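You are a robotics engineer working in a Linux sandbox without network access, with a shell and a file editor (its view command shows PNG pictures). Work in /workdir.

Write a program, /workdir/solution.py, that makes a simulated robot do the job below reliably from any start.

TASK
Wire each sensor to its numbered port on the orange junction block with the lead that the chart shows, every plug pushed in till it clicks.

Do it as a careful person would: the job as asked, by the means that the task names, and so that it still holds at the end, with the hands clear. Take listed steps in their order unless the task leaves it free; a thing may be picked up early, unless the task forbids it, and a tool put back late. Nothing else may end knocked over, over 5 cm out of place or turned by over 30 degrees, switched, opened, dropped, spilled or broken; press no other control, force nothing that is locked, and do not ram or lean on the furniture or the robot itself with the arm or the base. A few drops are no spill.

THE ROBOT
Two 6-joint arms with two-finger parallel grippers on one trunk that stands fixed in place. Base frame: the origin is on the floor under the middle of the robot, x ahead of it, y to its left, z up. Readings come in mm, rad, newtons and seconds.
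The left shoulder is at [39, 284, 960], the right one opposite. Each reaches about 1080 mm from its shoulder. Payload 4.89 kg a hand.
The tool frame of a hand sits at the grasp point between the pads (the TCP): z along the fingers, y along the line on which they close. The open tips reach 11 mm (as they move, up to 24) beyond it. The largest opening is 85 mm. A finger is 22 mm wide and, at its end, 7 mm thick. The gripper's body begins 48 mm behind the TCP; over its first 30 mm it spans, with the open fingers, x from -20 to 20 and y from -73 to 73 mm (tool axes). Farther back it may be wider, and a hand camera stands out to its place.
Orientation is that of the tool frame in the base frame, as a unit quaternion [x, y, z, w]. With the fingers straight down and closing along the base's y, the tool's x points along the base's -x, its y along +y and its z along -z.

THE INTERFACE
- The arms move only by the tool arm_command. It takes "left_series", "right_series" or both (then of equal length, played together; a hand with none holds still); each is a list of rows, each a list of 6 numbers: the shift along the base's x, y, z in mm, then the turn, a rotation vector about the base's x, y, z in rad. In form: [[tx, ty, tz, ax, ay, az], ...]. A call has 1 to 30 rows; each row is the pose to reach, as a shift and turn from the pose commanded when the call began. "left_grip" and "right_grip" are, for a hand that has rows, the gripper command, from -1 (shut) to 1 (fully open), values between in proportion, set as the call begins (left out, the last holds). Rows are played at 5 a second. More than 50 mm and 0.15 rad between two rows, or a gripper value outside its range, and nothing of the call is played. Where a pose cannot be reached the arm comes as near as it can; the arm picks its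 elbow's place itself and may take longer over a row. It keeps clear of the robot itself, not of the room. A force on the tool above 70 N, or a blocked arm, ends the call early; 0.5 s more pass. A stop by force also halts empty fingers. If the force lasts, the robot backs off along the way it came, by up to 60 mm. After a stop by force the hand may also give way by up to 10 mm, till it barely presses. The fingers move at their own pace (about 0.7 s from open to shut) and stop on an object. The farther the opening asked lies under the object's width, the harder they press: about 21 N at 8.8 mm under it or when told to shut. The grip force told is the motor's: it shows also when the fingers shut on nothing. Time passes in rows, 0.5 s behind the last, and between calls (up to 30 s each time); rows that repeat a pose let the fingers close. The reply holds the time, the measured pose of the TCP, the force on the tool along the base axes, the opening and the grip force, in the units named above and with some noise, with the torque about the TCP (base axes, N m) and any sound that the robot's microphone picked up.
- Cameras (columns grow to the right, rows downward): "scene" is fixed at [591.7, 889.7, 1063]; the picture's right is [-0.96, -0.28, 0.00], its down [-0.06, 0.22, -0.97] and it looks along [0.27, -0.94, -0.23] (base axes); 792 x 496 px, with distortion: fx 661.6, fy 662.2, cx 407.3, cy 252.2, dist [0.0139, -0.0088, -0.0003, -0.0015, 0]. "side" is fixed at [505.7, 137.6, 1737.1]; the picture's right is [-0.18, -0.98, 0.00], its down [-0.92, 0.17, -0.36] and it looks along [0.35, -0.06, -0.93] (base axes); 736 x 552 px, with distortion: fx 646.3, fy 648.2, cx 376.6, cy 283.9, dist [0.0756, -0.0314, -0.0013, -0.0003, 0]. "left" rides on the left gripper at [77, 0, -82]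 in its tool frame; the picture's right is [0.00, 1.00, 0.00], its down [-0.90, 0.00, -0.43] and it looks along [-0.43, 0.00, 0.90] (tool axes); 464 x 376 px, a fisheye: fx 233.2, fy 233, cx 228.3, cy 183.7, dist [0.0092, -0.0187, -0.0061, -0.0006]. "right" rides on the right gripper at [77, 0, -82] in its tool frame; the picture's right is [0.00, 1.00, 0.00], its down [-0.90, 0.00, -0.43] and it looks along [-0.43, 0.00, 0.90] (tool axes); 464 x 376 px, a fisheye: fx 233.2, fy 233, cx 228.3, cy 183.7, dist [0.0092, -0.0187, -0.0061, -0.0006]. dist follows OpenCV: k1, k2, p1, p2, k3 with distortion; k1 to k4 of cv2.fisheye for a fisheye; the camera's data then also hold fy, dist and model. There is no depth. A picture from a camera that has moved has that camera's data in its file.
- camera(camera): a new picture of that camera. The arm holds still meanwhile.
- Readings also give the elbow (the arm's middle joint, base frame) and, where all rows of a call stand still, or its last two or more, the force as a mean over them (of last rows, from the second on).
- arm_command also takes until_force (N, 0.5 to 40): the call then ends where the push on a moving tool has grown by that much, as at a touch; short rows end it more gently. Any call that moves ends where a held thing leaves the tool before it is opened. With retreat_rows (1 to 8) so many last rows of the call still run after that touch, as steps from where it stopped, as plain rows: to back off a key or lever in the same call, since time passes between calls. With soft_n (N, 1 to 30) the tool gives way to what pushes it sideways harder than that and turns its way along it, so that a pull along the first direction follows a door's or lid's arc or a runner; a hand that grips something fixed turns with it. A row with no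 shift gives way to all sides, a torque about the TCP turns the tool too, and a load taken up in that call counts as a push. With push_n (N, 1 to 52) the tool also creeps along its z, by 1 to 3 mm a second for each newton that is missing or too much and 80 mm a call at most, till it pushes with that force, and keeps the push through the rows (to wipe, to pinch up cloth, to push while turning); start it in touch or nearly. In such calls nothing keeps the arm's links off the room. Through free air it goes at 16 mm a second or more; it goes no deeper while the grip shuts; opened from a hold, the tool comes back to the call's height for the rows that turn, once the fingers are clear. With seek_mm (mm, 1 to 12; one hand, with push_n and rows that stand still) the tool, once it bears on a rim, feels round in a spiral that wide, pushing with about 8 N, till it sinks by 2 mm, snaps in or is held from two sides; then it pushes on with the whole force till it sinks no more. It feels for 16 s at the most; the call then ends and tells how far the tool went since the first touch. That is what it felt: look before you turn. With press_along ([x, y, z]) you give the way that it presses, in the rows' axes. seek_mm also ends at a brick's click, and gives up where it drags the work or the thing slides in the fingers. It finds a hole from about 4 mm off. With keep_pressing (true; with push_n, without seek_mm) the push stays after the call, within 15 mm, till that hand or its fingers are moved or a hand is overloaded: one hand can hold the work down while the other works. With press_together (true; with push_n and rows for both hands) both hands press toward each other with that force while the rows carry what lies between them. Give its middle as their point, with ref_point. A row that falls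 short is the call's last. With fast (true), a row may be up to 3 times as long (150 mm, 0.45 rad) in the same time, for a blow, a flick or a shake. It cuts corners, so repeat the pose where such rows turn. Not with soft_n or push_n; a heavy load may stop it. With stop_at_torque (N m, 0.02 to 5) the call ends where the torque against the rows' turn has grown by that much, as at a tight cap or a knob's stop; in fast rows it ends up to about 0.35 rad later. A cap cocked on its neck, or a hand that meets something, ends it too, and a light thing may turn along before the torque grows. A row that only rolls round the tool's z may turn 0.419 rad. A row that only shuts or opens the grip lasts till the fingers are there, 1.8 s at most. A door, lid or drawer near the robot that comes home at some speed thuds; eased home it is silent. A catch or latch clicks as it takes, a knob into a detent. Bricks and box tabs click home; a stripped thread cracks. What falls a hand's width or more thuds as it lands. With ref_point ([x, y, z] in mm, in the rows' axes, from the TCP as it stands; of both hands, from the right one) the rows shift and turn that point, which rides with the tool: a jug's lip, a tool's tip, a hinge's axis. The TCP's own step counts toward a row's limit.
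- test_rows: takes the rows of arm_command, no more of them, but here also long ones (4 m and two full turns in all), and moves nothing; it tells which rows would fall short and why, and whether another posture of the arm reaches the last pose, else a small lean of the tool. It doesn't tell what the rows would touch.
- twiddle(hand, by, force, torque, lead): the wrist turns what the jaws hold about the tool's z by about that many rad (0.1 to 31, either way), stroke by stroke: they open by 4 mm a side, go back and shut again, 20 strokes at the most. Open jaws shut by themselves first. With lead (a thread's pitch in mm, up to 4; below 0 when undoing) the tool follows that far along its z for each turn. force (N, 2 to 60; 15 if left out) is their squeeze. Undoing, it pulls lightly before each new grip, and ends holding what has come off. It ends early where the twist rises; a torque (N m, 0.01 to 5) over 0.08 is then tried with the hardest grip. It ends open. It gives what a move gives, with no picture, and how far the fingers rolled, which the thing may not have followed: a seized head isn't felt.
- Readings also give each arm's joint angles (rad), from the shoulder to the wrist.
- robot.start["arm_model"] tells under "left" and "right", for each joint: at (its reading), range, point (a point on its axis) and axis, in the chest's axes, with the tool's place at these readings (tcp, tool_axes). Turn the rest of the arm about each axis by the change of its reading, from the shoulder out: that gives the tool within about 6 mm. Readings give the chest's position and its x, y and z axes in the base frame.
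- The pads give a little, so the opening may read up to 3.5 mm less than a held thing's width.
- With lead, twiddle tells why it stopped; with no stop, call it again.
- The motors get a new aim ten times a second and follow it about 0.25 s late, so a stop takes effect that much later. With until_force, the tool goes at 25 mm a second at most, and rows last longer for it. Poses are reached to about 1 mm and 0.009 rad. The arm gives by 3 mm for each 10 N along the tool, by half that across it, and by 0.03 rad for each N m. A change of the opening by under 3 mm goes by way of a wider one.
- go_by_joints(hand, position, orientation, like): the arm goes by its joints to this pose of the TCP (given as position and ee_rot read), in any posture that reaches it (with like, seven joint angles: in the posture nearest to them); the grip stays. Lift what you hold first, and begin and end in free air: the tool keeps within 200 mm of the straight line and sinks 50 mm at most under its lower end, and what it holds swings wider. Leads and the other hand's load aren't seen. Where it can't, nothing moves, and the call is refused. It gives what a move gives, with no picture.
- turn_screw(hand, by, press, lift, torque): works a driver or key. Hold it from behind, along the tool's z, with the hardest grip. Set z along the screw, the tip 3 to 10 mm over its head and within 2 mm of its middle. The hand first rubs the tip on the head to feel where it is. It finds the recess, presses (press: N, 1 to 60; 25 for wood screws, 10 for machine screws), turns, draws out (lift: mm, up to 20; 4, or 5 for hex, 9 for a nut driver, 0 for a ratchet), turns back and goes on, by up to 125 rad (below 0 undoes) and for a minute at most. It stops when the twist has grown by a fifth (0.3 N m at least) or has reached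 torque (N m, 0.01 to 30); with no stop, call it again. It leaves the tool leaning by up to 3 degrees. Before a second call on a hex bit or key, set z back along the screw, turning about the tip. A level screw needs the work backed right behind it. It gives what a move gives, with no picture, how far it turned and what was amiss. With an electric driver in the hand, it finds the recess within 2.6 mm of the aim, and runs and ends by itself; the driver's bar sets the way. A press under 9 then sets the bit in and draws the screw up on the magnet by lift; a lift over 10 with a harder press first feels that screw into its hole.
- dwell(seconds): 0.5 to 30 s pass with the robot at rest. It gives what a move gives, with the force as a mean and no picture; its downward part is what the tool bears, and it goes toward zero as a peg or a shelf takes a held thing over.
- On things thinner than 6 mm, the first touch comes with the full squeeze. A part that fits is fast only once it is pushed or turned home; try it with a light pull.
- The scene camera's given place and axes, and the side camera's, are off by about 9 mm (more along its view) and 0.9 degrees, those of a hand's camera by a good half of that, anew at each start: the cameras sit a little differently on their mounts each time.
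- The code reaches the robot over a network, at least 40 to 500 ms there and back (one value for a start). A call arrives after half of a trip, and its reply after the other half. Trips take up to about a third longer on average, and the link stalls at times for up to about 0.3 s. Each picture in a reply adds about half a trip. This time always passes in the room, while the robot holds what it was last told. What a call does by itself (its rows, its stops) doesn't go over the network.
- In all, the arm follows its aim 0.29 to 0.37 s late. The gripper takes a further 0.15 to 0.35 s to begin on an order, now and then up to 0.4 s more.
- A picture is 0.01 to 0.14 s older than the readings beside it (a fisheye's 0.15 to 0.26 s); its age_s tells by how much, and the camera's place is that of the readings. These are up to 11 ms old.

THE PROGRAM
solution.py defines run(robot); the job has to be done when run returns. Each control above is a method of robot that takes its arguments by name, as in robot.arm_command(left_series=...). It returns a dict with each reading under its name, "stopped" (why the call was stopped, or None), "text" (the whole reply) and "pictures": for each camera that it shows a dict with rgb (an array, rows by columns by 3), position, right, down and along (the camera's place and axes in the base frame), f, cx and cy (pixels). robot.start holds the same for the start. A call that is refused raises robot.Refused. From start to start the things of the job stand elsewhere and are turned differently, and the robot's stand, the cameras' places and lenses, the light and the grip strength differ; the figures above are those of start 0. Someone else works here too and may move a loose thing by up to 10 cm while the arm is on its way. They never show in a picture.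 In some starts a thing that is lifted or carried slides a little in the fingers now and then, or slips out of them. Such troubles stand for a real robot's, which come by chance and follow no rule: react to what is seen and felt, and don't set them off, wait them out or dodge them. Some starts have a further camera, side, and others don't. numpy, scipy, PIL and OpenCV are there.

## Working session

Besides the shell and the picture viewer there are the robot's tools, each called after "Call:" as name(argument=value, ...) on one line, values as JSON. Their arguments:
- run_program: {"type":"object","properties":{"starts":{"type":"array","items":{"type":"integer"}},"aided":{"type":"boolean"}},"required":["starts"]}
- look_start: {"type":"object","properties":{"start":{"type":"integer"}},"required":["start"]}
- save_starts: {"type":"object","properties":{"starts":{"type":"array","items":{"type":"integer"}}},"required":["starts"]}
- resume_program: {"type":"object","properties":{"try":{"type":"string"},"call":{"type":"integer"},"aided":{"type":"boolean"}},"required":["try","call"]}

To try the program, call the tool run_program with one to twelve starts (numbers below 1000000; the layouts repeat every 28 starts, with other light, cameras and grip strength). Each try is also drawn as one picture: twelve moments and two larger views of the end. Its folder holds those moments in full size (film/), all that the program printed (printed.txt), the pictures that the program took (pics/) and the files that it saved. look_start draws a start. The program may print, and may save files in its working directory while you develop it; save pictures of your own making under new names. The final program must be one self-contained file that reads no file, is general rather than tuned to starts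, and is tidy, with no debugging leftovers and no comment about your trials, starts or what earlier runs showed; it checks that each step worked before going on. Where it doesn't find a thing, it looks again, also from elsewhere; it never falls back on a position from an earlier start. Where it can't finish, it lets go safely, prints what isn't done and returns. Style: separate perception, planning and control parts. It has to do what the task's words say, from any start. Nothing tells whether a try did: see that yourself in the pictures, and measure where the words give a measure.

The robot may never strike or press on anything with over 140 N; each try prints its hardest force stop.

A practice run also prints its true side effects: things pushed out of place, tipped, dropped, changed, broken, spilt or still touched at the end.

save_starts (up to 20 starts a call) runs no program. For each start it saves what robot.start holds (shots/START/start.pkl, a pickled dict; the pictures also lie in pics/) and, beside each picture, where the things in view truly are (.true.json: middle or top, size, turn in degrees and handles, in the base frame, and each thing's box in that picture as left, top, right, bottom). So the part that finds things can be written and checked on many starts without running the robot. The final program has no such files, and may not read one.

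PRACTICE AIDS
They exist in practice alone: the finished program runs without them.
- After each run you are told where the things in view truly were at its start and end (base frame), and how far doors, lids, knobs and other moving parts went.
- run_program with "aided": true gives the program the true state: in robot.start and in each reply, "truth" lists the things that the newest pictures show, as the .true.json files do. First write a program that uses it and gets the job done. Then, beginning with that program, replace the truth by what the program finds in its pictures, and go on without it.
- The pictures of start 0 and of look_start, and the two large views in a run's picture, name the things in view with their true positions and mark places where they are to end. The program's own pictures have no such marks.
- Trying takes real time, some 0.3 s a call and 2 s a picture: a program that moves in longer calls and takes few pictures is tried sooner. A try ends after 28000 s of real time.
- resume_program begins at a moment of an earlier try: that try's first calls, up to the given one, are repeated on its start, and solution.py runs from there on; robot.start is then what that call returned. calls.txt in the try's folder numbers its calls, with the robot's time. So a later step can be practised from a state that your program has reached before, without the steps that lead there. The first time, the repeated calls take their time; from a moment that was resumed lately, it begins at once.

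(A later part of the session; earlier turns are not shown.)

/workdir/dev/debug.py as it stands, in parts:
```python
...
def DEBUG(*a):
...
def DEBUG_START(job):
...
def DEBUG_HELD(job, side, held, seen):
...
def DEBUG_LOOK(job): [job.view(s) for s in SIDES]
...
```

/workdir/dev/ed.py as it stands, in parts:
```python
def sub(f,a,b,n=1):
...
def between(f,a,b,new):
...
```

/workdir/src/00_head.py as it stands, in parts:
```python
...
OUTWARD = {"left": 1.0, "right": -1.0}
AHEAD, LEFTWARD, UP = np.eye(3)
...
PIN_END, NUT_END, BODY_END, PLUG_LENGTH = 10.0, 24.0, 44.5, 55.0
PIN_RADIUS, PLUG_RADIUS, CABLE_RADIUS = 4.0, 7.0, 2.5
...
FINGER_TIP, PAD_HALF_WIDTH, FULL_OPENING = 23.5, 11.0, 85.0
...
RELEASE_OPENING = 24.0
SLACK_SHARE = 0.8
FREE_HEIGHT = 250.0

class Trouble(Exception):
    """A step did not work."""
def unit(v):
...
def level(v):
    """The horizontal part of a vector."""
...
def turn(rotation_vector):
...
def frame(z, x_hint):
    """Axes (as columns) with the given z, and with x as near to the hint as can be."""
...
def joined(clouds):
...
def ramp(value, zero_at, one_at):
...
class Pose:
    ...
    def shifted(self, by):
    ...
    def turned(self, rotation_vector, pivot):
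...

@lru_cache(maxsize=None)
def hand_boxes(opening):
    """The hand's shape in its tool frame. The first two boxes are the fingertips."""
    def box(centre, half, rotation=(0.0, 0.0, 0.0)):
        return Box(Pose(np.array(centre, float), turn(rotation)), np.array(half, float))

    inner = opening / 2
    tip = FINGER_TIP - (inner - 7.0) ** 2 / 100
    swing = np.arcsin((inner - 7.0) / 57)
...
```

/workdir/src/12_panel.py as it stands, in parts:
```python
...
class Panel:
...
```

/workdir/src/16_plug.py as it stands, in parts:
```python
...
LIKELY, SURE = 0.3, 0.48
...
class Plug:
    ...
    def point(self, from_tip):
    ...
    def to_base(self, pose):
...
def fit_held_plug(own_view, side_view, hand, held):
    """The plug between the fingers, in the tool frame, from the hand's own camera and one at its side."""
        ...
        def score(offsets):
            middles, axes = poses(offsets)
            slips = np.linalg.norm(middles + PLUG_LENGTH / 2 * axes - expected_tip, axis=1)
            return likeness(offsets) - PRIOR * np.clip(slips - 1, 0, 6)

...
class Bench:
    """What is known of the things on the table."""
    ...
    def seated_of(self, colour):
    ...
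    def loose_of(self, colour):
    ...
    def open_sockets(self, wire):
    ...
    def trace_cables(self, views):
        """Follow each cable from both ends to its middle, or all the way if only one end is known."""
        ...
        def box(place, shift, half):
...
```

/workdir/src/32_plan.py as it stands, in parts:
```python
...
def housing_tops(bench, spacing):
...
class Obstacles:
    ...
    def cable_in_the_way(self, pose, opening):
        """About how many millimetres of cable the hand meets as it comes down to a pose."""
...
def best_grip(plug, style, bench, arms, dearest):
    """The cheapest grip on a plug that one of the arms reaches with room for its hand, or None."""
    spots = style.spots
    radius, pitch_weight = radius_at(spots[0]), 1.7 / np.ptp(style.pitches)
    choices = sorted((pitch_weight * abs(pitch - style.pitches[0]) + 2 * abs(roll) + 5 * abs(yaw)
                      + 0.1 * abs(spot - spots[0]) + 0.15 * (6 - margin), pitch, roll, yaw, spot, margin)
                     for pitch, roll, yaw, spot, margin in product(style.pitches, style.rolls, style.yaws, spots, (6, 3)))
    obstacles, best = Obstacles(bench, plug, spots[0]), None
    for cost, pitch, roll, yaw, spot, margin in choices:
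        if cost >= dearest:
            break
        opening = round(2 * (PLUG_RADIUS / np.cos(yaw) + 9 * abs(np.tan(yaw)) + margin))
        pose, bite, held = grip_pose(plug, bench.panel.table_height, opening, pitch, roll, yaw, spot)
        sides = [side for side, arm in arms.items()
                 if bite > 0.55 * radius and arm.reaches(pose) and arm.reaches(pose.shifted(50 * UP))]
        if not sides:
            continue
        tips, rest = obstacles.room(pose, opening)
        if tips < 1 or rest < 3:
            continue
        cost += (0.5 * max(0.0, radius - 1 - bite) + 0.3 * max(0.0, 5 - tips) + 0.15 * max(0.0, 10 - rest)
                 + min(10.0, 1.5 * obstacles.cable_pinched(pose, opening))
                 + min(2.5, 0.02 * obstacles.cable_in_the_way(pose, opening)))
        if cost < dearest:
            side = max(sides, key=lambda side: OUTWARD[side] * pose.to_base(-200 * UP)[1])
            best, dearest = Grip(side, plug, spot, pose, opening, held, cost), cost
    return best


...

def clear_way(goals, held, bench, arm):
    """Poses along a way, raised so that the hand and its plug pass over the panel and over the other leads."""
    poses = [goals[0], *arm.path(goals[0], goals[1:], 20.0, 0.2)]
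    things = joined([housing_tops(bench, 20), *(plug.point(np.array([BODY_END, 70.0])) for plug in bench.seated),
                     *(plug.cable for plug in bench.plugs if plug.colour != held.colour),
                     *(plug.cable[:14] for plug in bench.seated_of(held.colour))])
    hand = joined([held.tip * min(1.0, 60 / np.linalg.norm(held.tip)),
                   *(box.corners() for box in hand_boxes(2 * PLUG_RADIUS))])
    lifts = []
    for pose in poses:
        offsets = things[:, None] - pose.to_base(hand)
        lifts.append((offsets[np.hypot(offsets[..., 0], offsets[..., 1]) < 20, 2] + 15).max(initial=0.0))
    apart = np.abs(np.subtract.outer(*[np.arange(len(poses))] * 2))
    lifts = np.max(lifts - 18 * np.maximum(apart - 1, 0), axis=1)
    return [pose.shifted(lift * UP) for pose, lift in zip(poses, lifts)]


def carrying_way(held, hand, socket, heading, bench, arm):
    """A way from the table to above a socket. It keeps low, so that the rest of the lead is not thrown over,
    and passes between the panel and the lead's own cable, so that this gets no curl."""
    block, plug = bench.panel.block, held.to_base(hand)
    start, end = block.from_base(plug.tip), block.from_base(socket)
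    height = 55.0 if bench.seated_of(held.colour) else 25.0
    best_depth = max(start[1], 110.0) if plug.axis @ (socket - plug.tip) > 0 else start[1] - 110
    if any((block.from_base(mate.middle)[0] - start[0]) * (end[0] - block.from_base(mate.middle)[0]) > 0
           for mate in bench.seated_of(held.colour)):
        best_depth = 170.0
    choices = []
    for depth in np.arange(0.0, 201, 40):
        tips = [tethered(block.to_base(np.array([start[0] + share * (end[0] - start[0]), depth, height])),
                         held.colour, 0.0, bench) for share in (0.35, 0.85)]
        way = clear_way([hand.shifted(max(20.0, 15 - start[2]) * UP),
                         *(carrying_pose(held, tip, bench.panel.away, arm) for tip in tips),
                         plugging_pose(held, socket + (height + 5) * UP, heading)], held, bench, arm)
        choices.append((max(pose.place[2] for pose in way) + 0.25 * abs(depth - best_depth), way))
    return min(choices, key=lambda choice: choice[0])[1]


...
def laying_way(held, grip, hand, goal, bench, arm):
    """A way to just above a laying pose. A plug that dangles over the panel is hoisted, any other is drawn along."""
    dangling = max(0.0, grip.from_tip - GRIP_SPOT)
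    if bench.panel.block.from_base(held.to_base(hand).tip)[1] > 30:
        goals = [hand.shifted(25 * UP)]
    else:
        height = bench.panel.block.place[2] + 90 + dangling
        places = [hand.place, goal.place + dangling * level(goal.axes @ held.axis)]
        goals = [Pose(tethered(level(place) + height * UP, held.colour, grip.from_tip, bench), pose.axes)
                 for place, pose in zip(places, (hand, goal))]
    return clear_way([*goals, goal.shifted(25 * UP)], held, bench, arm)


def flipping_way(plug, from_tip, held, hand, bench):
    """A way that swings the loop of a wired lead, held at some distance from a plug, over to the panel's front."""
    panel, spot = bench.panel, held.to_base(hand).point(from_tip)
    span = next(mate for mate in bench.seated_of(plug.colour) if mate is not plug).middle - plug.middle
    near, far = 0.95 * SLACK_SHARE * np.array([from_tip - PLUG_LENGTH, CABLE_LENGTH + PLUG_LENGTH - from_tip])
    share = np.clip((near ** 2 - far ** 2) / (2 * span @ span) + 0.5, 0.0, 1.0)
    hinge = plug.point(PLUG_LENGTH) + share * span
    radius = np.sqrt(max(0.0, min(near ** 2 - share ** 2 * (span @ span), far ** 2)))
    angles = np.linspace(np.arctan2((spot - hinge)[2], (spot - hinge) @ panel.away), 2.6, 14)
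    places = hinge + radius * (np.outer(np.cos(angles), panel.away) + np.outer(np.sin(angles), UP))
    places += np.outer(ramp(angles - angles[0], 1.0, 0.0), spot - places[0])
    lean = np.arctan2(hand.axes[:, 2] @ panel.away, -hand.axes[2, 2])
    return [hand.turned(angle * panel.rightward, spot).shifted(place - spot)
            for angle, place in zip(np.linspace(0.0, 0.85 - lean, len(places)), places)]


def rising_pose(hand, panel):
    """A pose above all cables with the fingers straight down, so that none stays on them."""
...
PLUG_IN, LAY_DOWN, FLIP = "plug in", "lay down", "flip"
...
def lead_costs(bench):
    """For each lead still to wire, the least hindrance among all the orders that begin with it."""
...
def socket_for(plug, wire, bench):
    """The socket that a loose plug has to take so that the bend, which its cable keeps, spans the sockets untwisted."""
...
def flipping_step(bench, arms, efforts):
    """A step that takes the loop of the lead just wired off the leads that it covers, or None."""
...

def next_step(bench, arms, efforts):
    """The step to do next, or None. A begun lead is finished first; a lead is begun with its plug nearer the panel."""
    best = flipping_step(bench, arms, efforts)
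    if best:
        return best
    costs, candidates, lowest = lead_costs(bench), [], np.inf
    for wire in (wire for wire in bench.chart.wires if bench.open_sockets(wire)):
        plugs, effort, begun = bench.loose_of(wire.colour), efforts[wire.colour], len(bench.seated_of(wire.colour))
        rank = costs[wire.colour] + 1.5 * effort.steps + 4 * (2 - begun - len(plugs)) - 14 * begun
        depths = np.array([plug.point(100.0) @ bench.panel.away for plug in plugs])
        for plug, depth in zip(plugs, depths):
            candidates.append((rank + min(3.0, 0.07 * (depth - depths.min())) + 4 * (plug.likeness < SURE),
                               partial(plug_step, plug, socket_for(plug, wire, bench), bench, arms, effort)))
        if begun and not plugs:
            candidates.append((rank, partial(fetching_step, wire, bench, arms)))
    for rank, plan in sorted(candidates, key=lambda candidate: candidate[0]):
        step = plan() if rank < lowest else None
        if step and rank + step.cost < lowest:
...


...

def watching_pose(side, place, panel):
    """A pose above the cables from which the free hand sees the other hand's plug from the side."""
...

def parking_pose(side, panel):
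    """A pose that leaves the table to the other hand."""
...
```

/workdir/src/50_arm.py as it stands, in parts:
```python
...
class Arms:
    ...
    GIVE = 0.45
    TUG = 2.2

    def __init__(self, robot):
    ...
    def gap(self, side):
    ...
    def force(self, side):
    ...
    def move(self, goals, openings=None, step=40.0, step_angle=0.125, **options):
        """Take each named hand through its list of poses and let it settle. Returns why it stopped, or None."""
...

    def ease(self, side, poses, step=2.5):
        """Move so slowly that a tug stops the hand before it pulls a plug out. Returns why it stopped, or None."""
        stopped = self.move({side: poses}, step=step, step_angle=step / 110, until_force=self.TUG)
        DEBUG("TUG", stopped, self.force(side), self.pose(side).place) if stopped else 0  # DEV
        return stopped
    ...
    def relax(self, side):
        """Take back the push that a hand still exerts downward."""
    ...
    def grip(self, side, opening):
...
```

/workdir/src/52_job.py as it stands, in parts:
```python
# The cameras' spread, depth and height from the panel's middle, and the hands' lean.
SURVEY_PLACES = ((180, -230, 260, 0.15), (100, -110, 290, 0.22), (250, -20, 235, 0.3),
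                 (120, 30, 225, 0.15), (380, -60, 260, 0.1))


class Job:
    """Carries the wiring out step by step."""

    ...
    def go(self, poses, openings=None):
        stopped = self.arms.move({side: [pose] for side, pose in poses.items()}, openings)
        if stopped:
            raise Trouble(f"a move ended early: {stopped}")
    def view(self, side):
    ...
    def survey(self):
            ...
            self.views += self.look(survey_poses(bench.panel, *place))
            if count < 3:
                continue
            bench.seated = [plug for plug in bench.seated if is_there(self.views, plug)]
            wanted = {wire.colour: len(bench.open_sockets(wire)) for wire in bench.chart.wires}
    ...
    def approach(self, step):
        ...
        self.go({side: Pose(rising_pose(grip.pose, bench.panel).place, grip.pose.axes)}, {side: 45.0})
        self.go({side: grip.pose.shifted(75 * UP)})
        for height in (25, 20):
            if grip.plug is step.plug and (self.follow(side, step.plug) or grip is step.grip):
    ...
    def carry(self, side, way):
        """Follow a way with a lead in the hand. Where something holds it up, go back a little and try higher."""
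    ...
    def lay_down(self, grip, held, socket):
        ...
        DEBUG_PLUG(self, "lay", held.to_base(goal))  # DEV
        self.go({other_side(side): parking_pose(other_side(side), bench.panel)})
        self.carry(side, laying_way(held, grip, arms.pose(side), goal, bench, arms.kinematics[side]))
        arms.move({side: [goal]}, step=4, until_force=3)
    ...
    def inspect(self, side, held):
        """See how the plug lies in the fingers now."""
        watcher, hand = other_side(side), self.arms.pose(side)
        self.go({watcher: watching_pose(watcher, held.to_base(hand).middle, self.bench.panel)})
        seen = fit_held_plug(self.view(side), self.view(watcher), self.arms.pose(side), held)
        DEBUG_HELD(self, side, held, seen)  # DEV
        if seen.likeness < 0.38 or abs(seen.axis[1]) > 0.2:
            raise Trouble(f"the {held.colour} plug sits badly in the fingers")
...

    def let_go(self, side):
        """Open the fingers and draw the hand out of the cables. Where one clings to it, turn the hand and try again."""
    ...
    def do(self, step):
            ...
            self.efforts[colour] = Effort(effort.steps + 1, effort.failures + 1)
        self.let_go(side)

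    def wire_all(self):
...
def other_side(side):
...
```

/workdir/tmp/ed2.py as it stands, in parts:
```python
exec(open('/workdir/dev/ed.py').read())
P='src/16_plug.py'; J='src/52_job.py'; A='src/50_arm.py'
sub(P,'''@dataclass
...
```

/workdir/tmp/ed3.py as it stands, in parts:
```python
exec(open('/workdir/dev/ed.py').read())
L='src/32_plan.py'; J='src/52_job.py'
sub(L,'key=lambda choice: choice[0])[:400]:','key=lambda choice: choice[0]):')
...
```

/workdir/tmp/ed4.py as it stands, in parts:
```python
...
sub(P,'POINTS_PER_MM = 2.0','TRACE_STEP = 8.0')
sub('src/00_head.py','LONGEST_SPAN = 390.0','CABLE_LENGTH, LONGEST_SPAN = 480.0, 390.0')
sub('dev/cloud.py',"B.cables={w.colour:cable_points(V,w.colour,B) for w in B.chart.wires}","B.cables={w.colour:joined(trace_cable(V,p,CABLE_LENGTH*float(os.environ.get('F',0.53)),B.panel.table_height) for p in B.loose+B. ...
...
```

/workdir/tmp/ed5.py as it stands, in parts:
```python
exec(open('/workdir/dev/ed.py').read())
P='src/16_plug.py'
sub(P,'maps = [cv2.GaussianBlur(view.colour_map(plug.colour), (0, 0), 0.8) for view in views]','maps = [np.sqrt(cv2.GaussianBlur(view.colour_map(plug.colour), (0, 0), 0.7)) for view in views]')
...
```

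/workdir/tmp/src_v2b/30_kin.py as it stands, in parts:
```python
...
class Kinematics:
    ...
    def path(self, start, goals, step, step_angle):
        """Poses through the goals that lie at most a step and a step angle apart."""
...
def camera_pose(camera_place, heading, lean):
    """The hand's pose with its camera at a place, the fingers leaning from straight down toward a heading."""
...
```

```bash
cd /workdir && python3 - <<'E'
exec(open('/workdir/dev/ed.py').read())
sub('src/16_plug.py','PRIOR * np','0.025 * np')
f='src/00_head.py'
sub(f,'FREE_HEIGHT = 250.0','FREE_HEIGHT = 315.0')
open(f,'a').write('''@lru_cache(maxsize=None)
def hand_points(opening):
    """Points all over the hand, in its tool frame."""
    steps = np.array(list(product((-1, 1), (-1, 1), (-1, 0, 1))))
    return joined(box.pose.to_base(steps * box.half) for box in hand_boxes(opening))


''')
f='src/32_plan.py'
sub(f,'min(2.5, 0.02 * obstacles.cable_in_the_way(pose, opening))','min(5.0, 0.035 * obstacles.cable_in_the_way(pose, opening))')
between(f,'def clear_way','def carrying_way','''def clear_way(goals, bench, arm, held=None):
    """Poses along a way, raised so that the hand and the plug that it holds pass over the panel and the other leads."""
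    poses = [goals[0], *arm.path(goals[0], goals[1:], 25.0, 0.12)]
    cables = [plug.cable if not held or plug.colour != held.colour else plug.cable[:14 * (plug in bench.seated)]
              for plug in bench.plugs]
    things = joined([housing_tops(bench, 20), *(plug.point(np.array([BODY_END, 70.0])) for plug in bench.seated), *cables])
    if held:
        hand = joined([held.tip * min(1.0, 60 / np.linalg.norm(held.tip)), hand_points(2 * PLUG_RADIUS)])
    else:
        hand = hand_points(FULL_OPENING)
    ground, lifts = cKDTree(level(things)), []
    for pose in poses:
        points = pose.to_base(hand)
        pairs = ground.sparse_distance_matrix(cKDTree(level(points)), 22.0, output_type="ndarray")
        lifts.append((things[pairs["i"], 2] - points[pairs["j"], 2] + 15).max(initial=0.0))
    apart = np.abs(np.subtract.outer(*[np.arange(len(poses))] * 2))
    lifts = np.max(lifts - 20 * np.maximum(apart - 1, 0), axis=1)
    return [pose.shifted(lift * UP) for pose, lift in zip(poses, lifts)]


''')
sub(f,'''(height + 5) * UP, heading)], held, bench, arm)''','''(height + 5) * UP, heading)], bench, arm, held)''')
sub(f,'''goal.shifted(25 * UP)], held, bench, arm)''','''goal.shifted(25 * UP)], bench, arm, held)''')
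sub(f,'max(start[1], 110.0) if','max(start[1], 150.0) if')
sub(f,'@ panel.away), 2.6, 14)','@ panel.away), 3.1, 16)')
sub(f,'''    return [hand.turned(angle * panel.rightward, spot).shifted(place - spot)
            for angle, place in zip(np.linspace(0.0, 0.85 - lean, len(places)), places)]''','''    return [hand.turned(angle * panel.rightward, spot).shifted(place - spot)
            for angle, place in zip(np.minimum(0.7 * (angles - angles[0]), 1.3 - lean), places)]''')
between(f,'def next_step','    for rank, plan in sorted','''def turn_cost(plug, socket, wire, bench):
    """How ill it suits to begin a lead with this plug: its mate should stay behind it, and toward the other socket."""
    toward_other = unit(sum(wire.sockets) - 2 * socket)
    return sum(3 * ramp((plug.point(100.0) - mate.point(100.0)) @ bench.panel.away, 0, 30)
               + 6 * ramp((mate.middle - socket) @ toward_other, 20, -20)
               for mate in bench.loose_of(plug.colour) if mate is not plug)


def next_step(bench, arms, efforts):
    """The step to do next, or None. A begun lead is finished first."""
    best = flipping_step(bench, arms, efforts)
    if best:
        return best
    costs, candidates, lowest = lead_costs(bench), [], np.inf
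    for wire in (wire for wire in bench.chart.wires if bench.open_sockets(wire)):
        plugs, effort, begun = bench.loose_of(wire.colour), efforts[wire.colour], len(bench.seated_of(wire.colour))
        rank = costs[wire.colour] + 1.5 * effort.steps + 4 * (2 - begun - len(plugs)) - 14 * begun
        sockets = [socket_for(plug, wire, bench) for plug in plugs]
        turn_costs = [turn_cost(plug, socket, wire, bench) for plug, socket in zip(plugs, sockets)]
        for plug, socket, cost in zip(plugs, sockets, turn_costs):
            candidates.append((rank + cost - min(turn_costs) + 4 * (plug.likeness < SURE),
                               partial(plug_step, plug, socket, bench, arms, effort)))
        if begun and not plugs:
            candidates.append((rank, partial(fetching_step, wire, bench, arms)))
''')
between(f,'def watching_pose','def parking_pose','''def watching_pose(side, place, bench, arm):
    """A pose above the cables from which the free hand sees the other hand's plug from the side."""
    panel, choices = bench.panel, []
    outward, rise = -OUTWARD[side] * panel.rightward, max(85.0, panel.block.place[2] + 165 - place[2])
    for aside, behind in ((205, 95), (225, 45), (275, 60)):
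        pose = camera_pose(place + aside * outward + behind * panel.away + rise * UP,
                           (0.75 - 0.0055 * behind) * panel.away - outward, 0.8)
        choices.append(clear_way([pose], bench, arm)[0])
    return min(choices, key=lambda pose: round(pose.place[2]))


''')
f='src/52_job.py'
between(f,'# The cameras\' spread','class Job','''# The cameras' spread, depth and height from the panel's middle, and the hands' lean.
# From the first two places no cable can reach the hands.
SURVEY_PLACES = ((150, -70, 395, 0.2), (180, -300, 300, 0.3), (100, -130, 280, 0.22), (250, -20, 235, 0.3),
                 (120, 30, 225, 0.15), (380, -60, 260, 0.1))


''')
sub(f,'''        stopped = self.arms.move({side: [pose] for side, pose in poses.items()}, openings)
''','''        """Take empty hands to poses, over the cables that are known."""
        arms, ways = self.arms, {side: [pose] for side, pose in poses.items()}
        if self.bench:
            ways = {side: clear_way([arms.pose(side), *way], self.bench, arms.kinematics[side]) for side, way in ways.items()}
        stopped = arms.move(ways, openings)
''')
sub(f,'''            if count < 3:
                continue
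''','''            if count == 2:
                bench.loose = []
                bench.trace_cables(self.views)
            if count < 4:
                continue
''')
sub(f,'''        self.go({side: grip.pose.shifted(75 * UP)})
''','''        arms.move({side: [grip.pose.shifted(75 * UP)]}, step=20)
''')
between(f,'        watcher, hand = other_side(side)','        DEBUG_HELD','''        arms, watcher = self.arms, other_side(side)
        pose = watching_pose(watcher, held.to_base(arms.pose(side)).middle, self.bench, arms.kinematics[watcher])
        above = Pose(rising_pose(pose, self.bench.panel).place, pose.axes)
        self.go({watcher: above}, {watcher: 40.0})
        arms.ease(watcher, [pose], step=5.0)
        seen = fit_held_plug(self.view(side), self.view(watcher), arms.pose(side), held)
''')
sub(f,'''        if seen.likeness < 0.38''','''        if arms.ease(watcher, [above], step=3.5):
            self.withdraw(watcher, 0.0)
        self.go({watcher: parking_pose(watcher, self.bench.panel)})
        if seen.likeness < 0.38''')
sub(f,'''        self.go({other_side(side): parking_pose(other_side(side), bench.panel)})
        self.carry(side, laying''','''        self.carry(side, laying''')
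between(f,'    def let_go','    def do(','''    def withdraw(self, side, back):
        """Draw a hand back along itself and up out of the cables. If one clings to it, tip the hand and try again."""
        arms, panel = self.arms, self.bench.panel
        pose = arms.pose(side)
        pose = pose.shifted(-back * pose.axes[:, 2])
        if not arms.ease(side, [pose, rising_pose(pose, panel)]):
            return
        for tilt in ((0, 0), (0, -1.1), (0, 1.0), (1.0, 0), (-1.0, 0)):
            DEBUG_LOOK(self)  # DEV
            arms.move({side: [arms.pose(side).shifted(20 * unit(arms.force(side) - UP))]}, step=5, until_force=8)
            top = rising_pose(arms.pose(side), panel)
            tipped = Pose(arms.pose(side).place, top.axes @ turn([*tilt, 0]))
            if not arms.ease(side, [tipped, Pose(top.place, tipped.axes), top], step=1.5, tug=5.0):
                return
        raise Trouble(f"a cable clings to the {side} hand")

    def let_go(self, side, back=30.0):
        self.arms.relax(side)
        self.arms.grip(side, max(RELEASE_OPENING, self.arms.gap(side)))
        self.withdraw(side, back)

''')
sub(f,'        self.let_go(side)\n','        self.let_go(side, 100.0 if step.action == FLIP else 30.0)\n')
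f='src/50_arm.py'
sub(f,'    TUG = 2.2\n','')
sub(f,'step=2.5):','step=2.5, tug=2.2):')
sub(f,'until_force=self.TUG','until_force=tug')
sub(f,'DEBUG("TUG", stopped,','DEBUG("TUG", stopped[:20],')
E
python3 dev/fake.py 011_start0:27 011_start0:108 011_start0:137 | tail -12; python3 tmp/t6.py 011_start1:{110,137,221,302,387} 011_start0:137
cat > dev/e6.py <<'E'


def run(robot):
    job = Job(robot); DEBUG_START(job); a = job.arms
    job.bench = Bench(Panel(Pose(np.array([800., 80, 780]), frame(UP, -LEFTWARD)), None, None, None, None), None)
    job.withdraw('left', 0.0); DEBUG_LOOK(job)
E
```

```text
[12 13s] STEP right blu(-48,73,0;101)0.79 PLUG IN 240 cost 2.0 at 33 open 22 pitch 45 yaw 6 roll 0
[16 24s] close 0.91 blu(-47,73,0;100)0.82 err [ 0.1 -0.8  0.7] tilt 90/90 ang 0
[18 26s] close 0.97 blu(-47,73,0;100)0.85 err [ 0.  -0.8  0.7] tilt 90/90 ang 0
[53 144s] done 011_start0:27 10.34
[65 13s] STEP right blu(100,-0,50;-180)0.00 FLIP  cost 3.2 at 271 open 26 pitch 106 yaw 0 roll 17
[91 111s] done 011_start0:108 8.76
[103 13s] STEP right pur(143,174,0;101)0.66 PLUG IN 305 cost 1.8 at 33 open 32 pitch 45 yaw 17 roll -0
[107 24s] close 0.00 pur(143,174,0;101)0.65 err [-0.9 -0.9  0.7] tilt 90/90 ang 0
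[107 24s] PRINT Trying again: the purple plug is not where it was.
[117 66s] done 011_start0:137 18.05
Trying again: the purple plug is not where it was.
011_start1:110 {'pur': 7.3, 'bla': 5.0, 'gre': 5.4, 'yel': 8.5}
   flip right blue [165. 102. 165.] cost 1.5 at 295 open 26 pitch 89 yaw 0 0.0 0.0 unreach 0
011_start1:137 {'pur': 7.3, 'bla': 5.0, 'gre': 5.4, 'yel': 8.5}
   plug in left black [-234.  108.  -33.] cost 0.0 at 33 open 26 pitch 45 yaw 0 0.2 0.2 unreach 0
011_start1:221 {'pur': 5.0, 'gre': 2.6, 'yel': 2.6}
   plug in right green [256. 118. -33.] cost 0.0 at 33 open 26 pitch 45 yaw 0 0.1 0.1 unreach 1
011_start1:302 {'pur': 3.7, 'gre': 1.3}
   plug in right green [256. 118. -33.] cost 0.0 at 33 open 26 pitch 45 yaw 0 0.1 0.1 unreach 1
011_start1:387 {'pur': 0.0}
   plug in right purple [224. 180. -33.] cost 0.0 at 33 open 26 pitch 45 yaw 0 0.1 0.1 unreach 0
011_start0:137 {'pur': 6.1, 'bla': 5.0, 'gre': 8.3, 'yel': 8.5}
   plug in right purple [149. 175. -33.] cost 1.5 at 33 open 32 pitch 45 yaw 17 9.3 0.1 unreach 3
```

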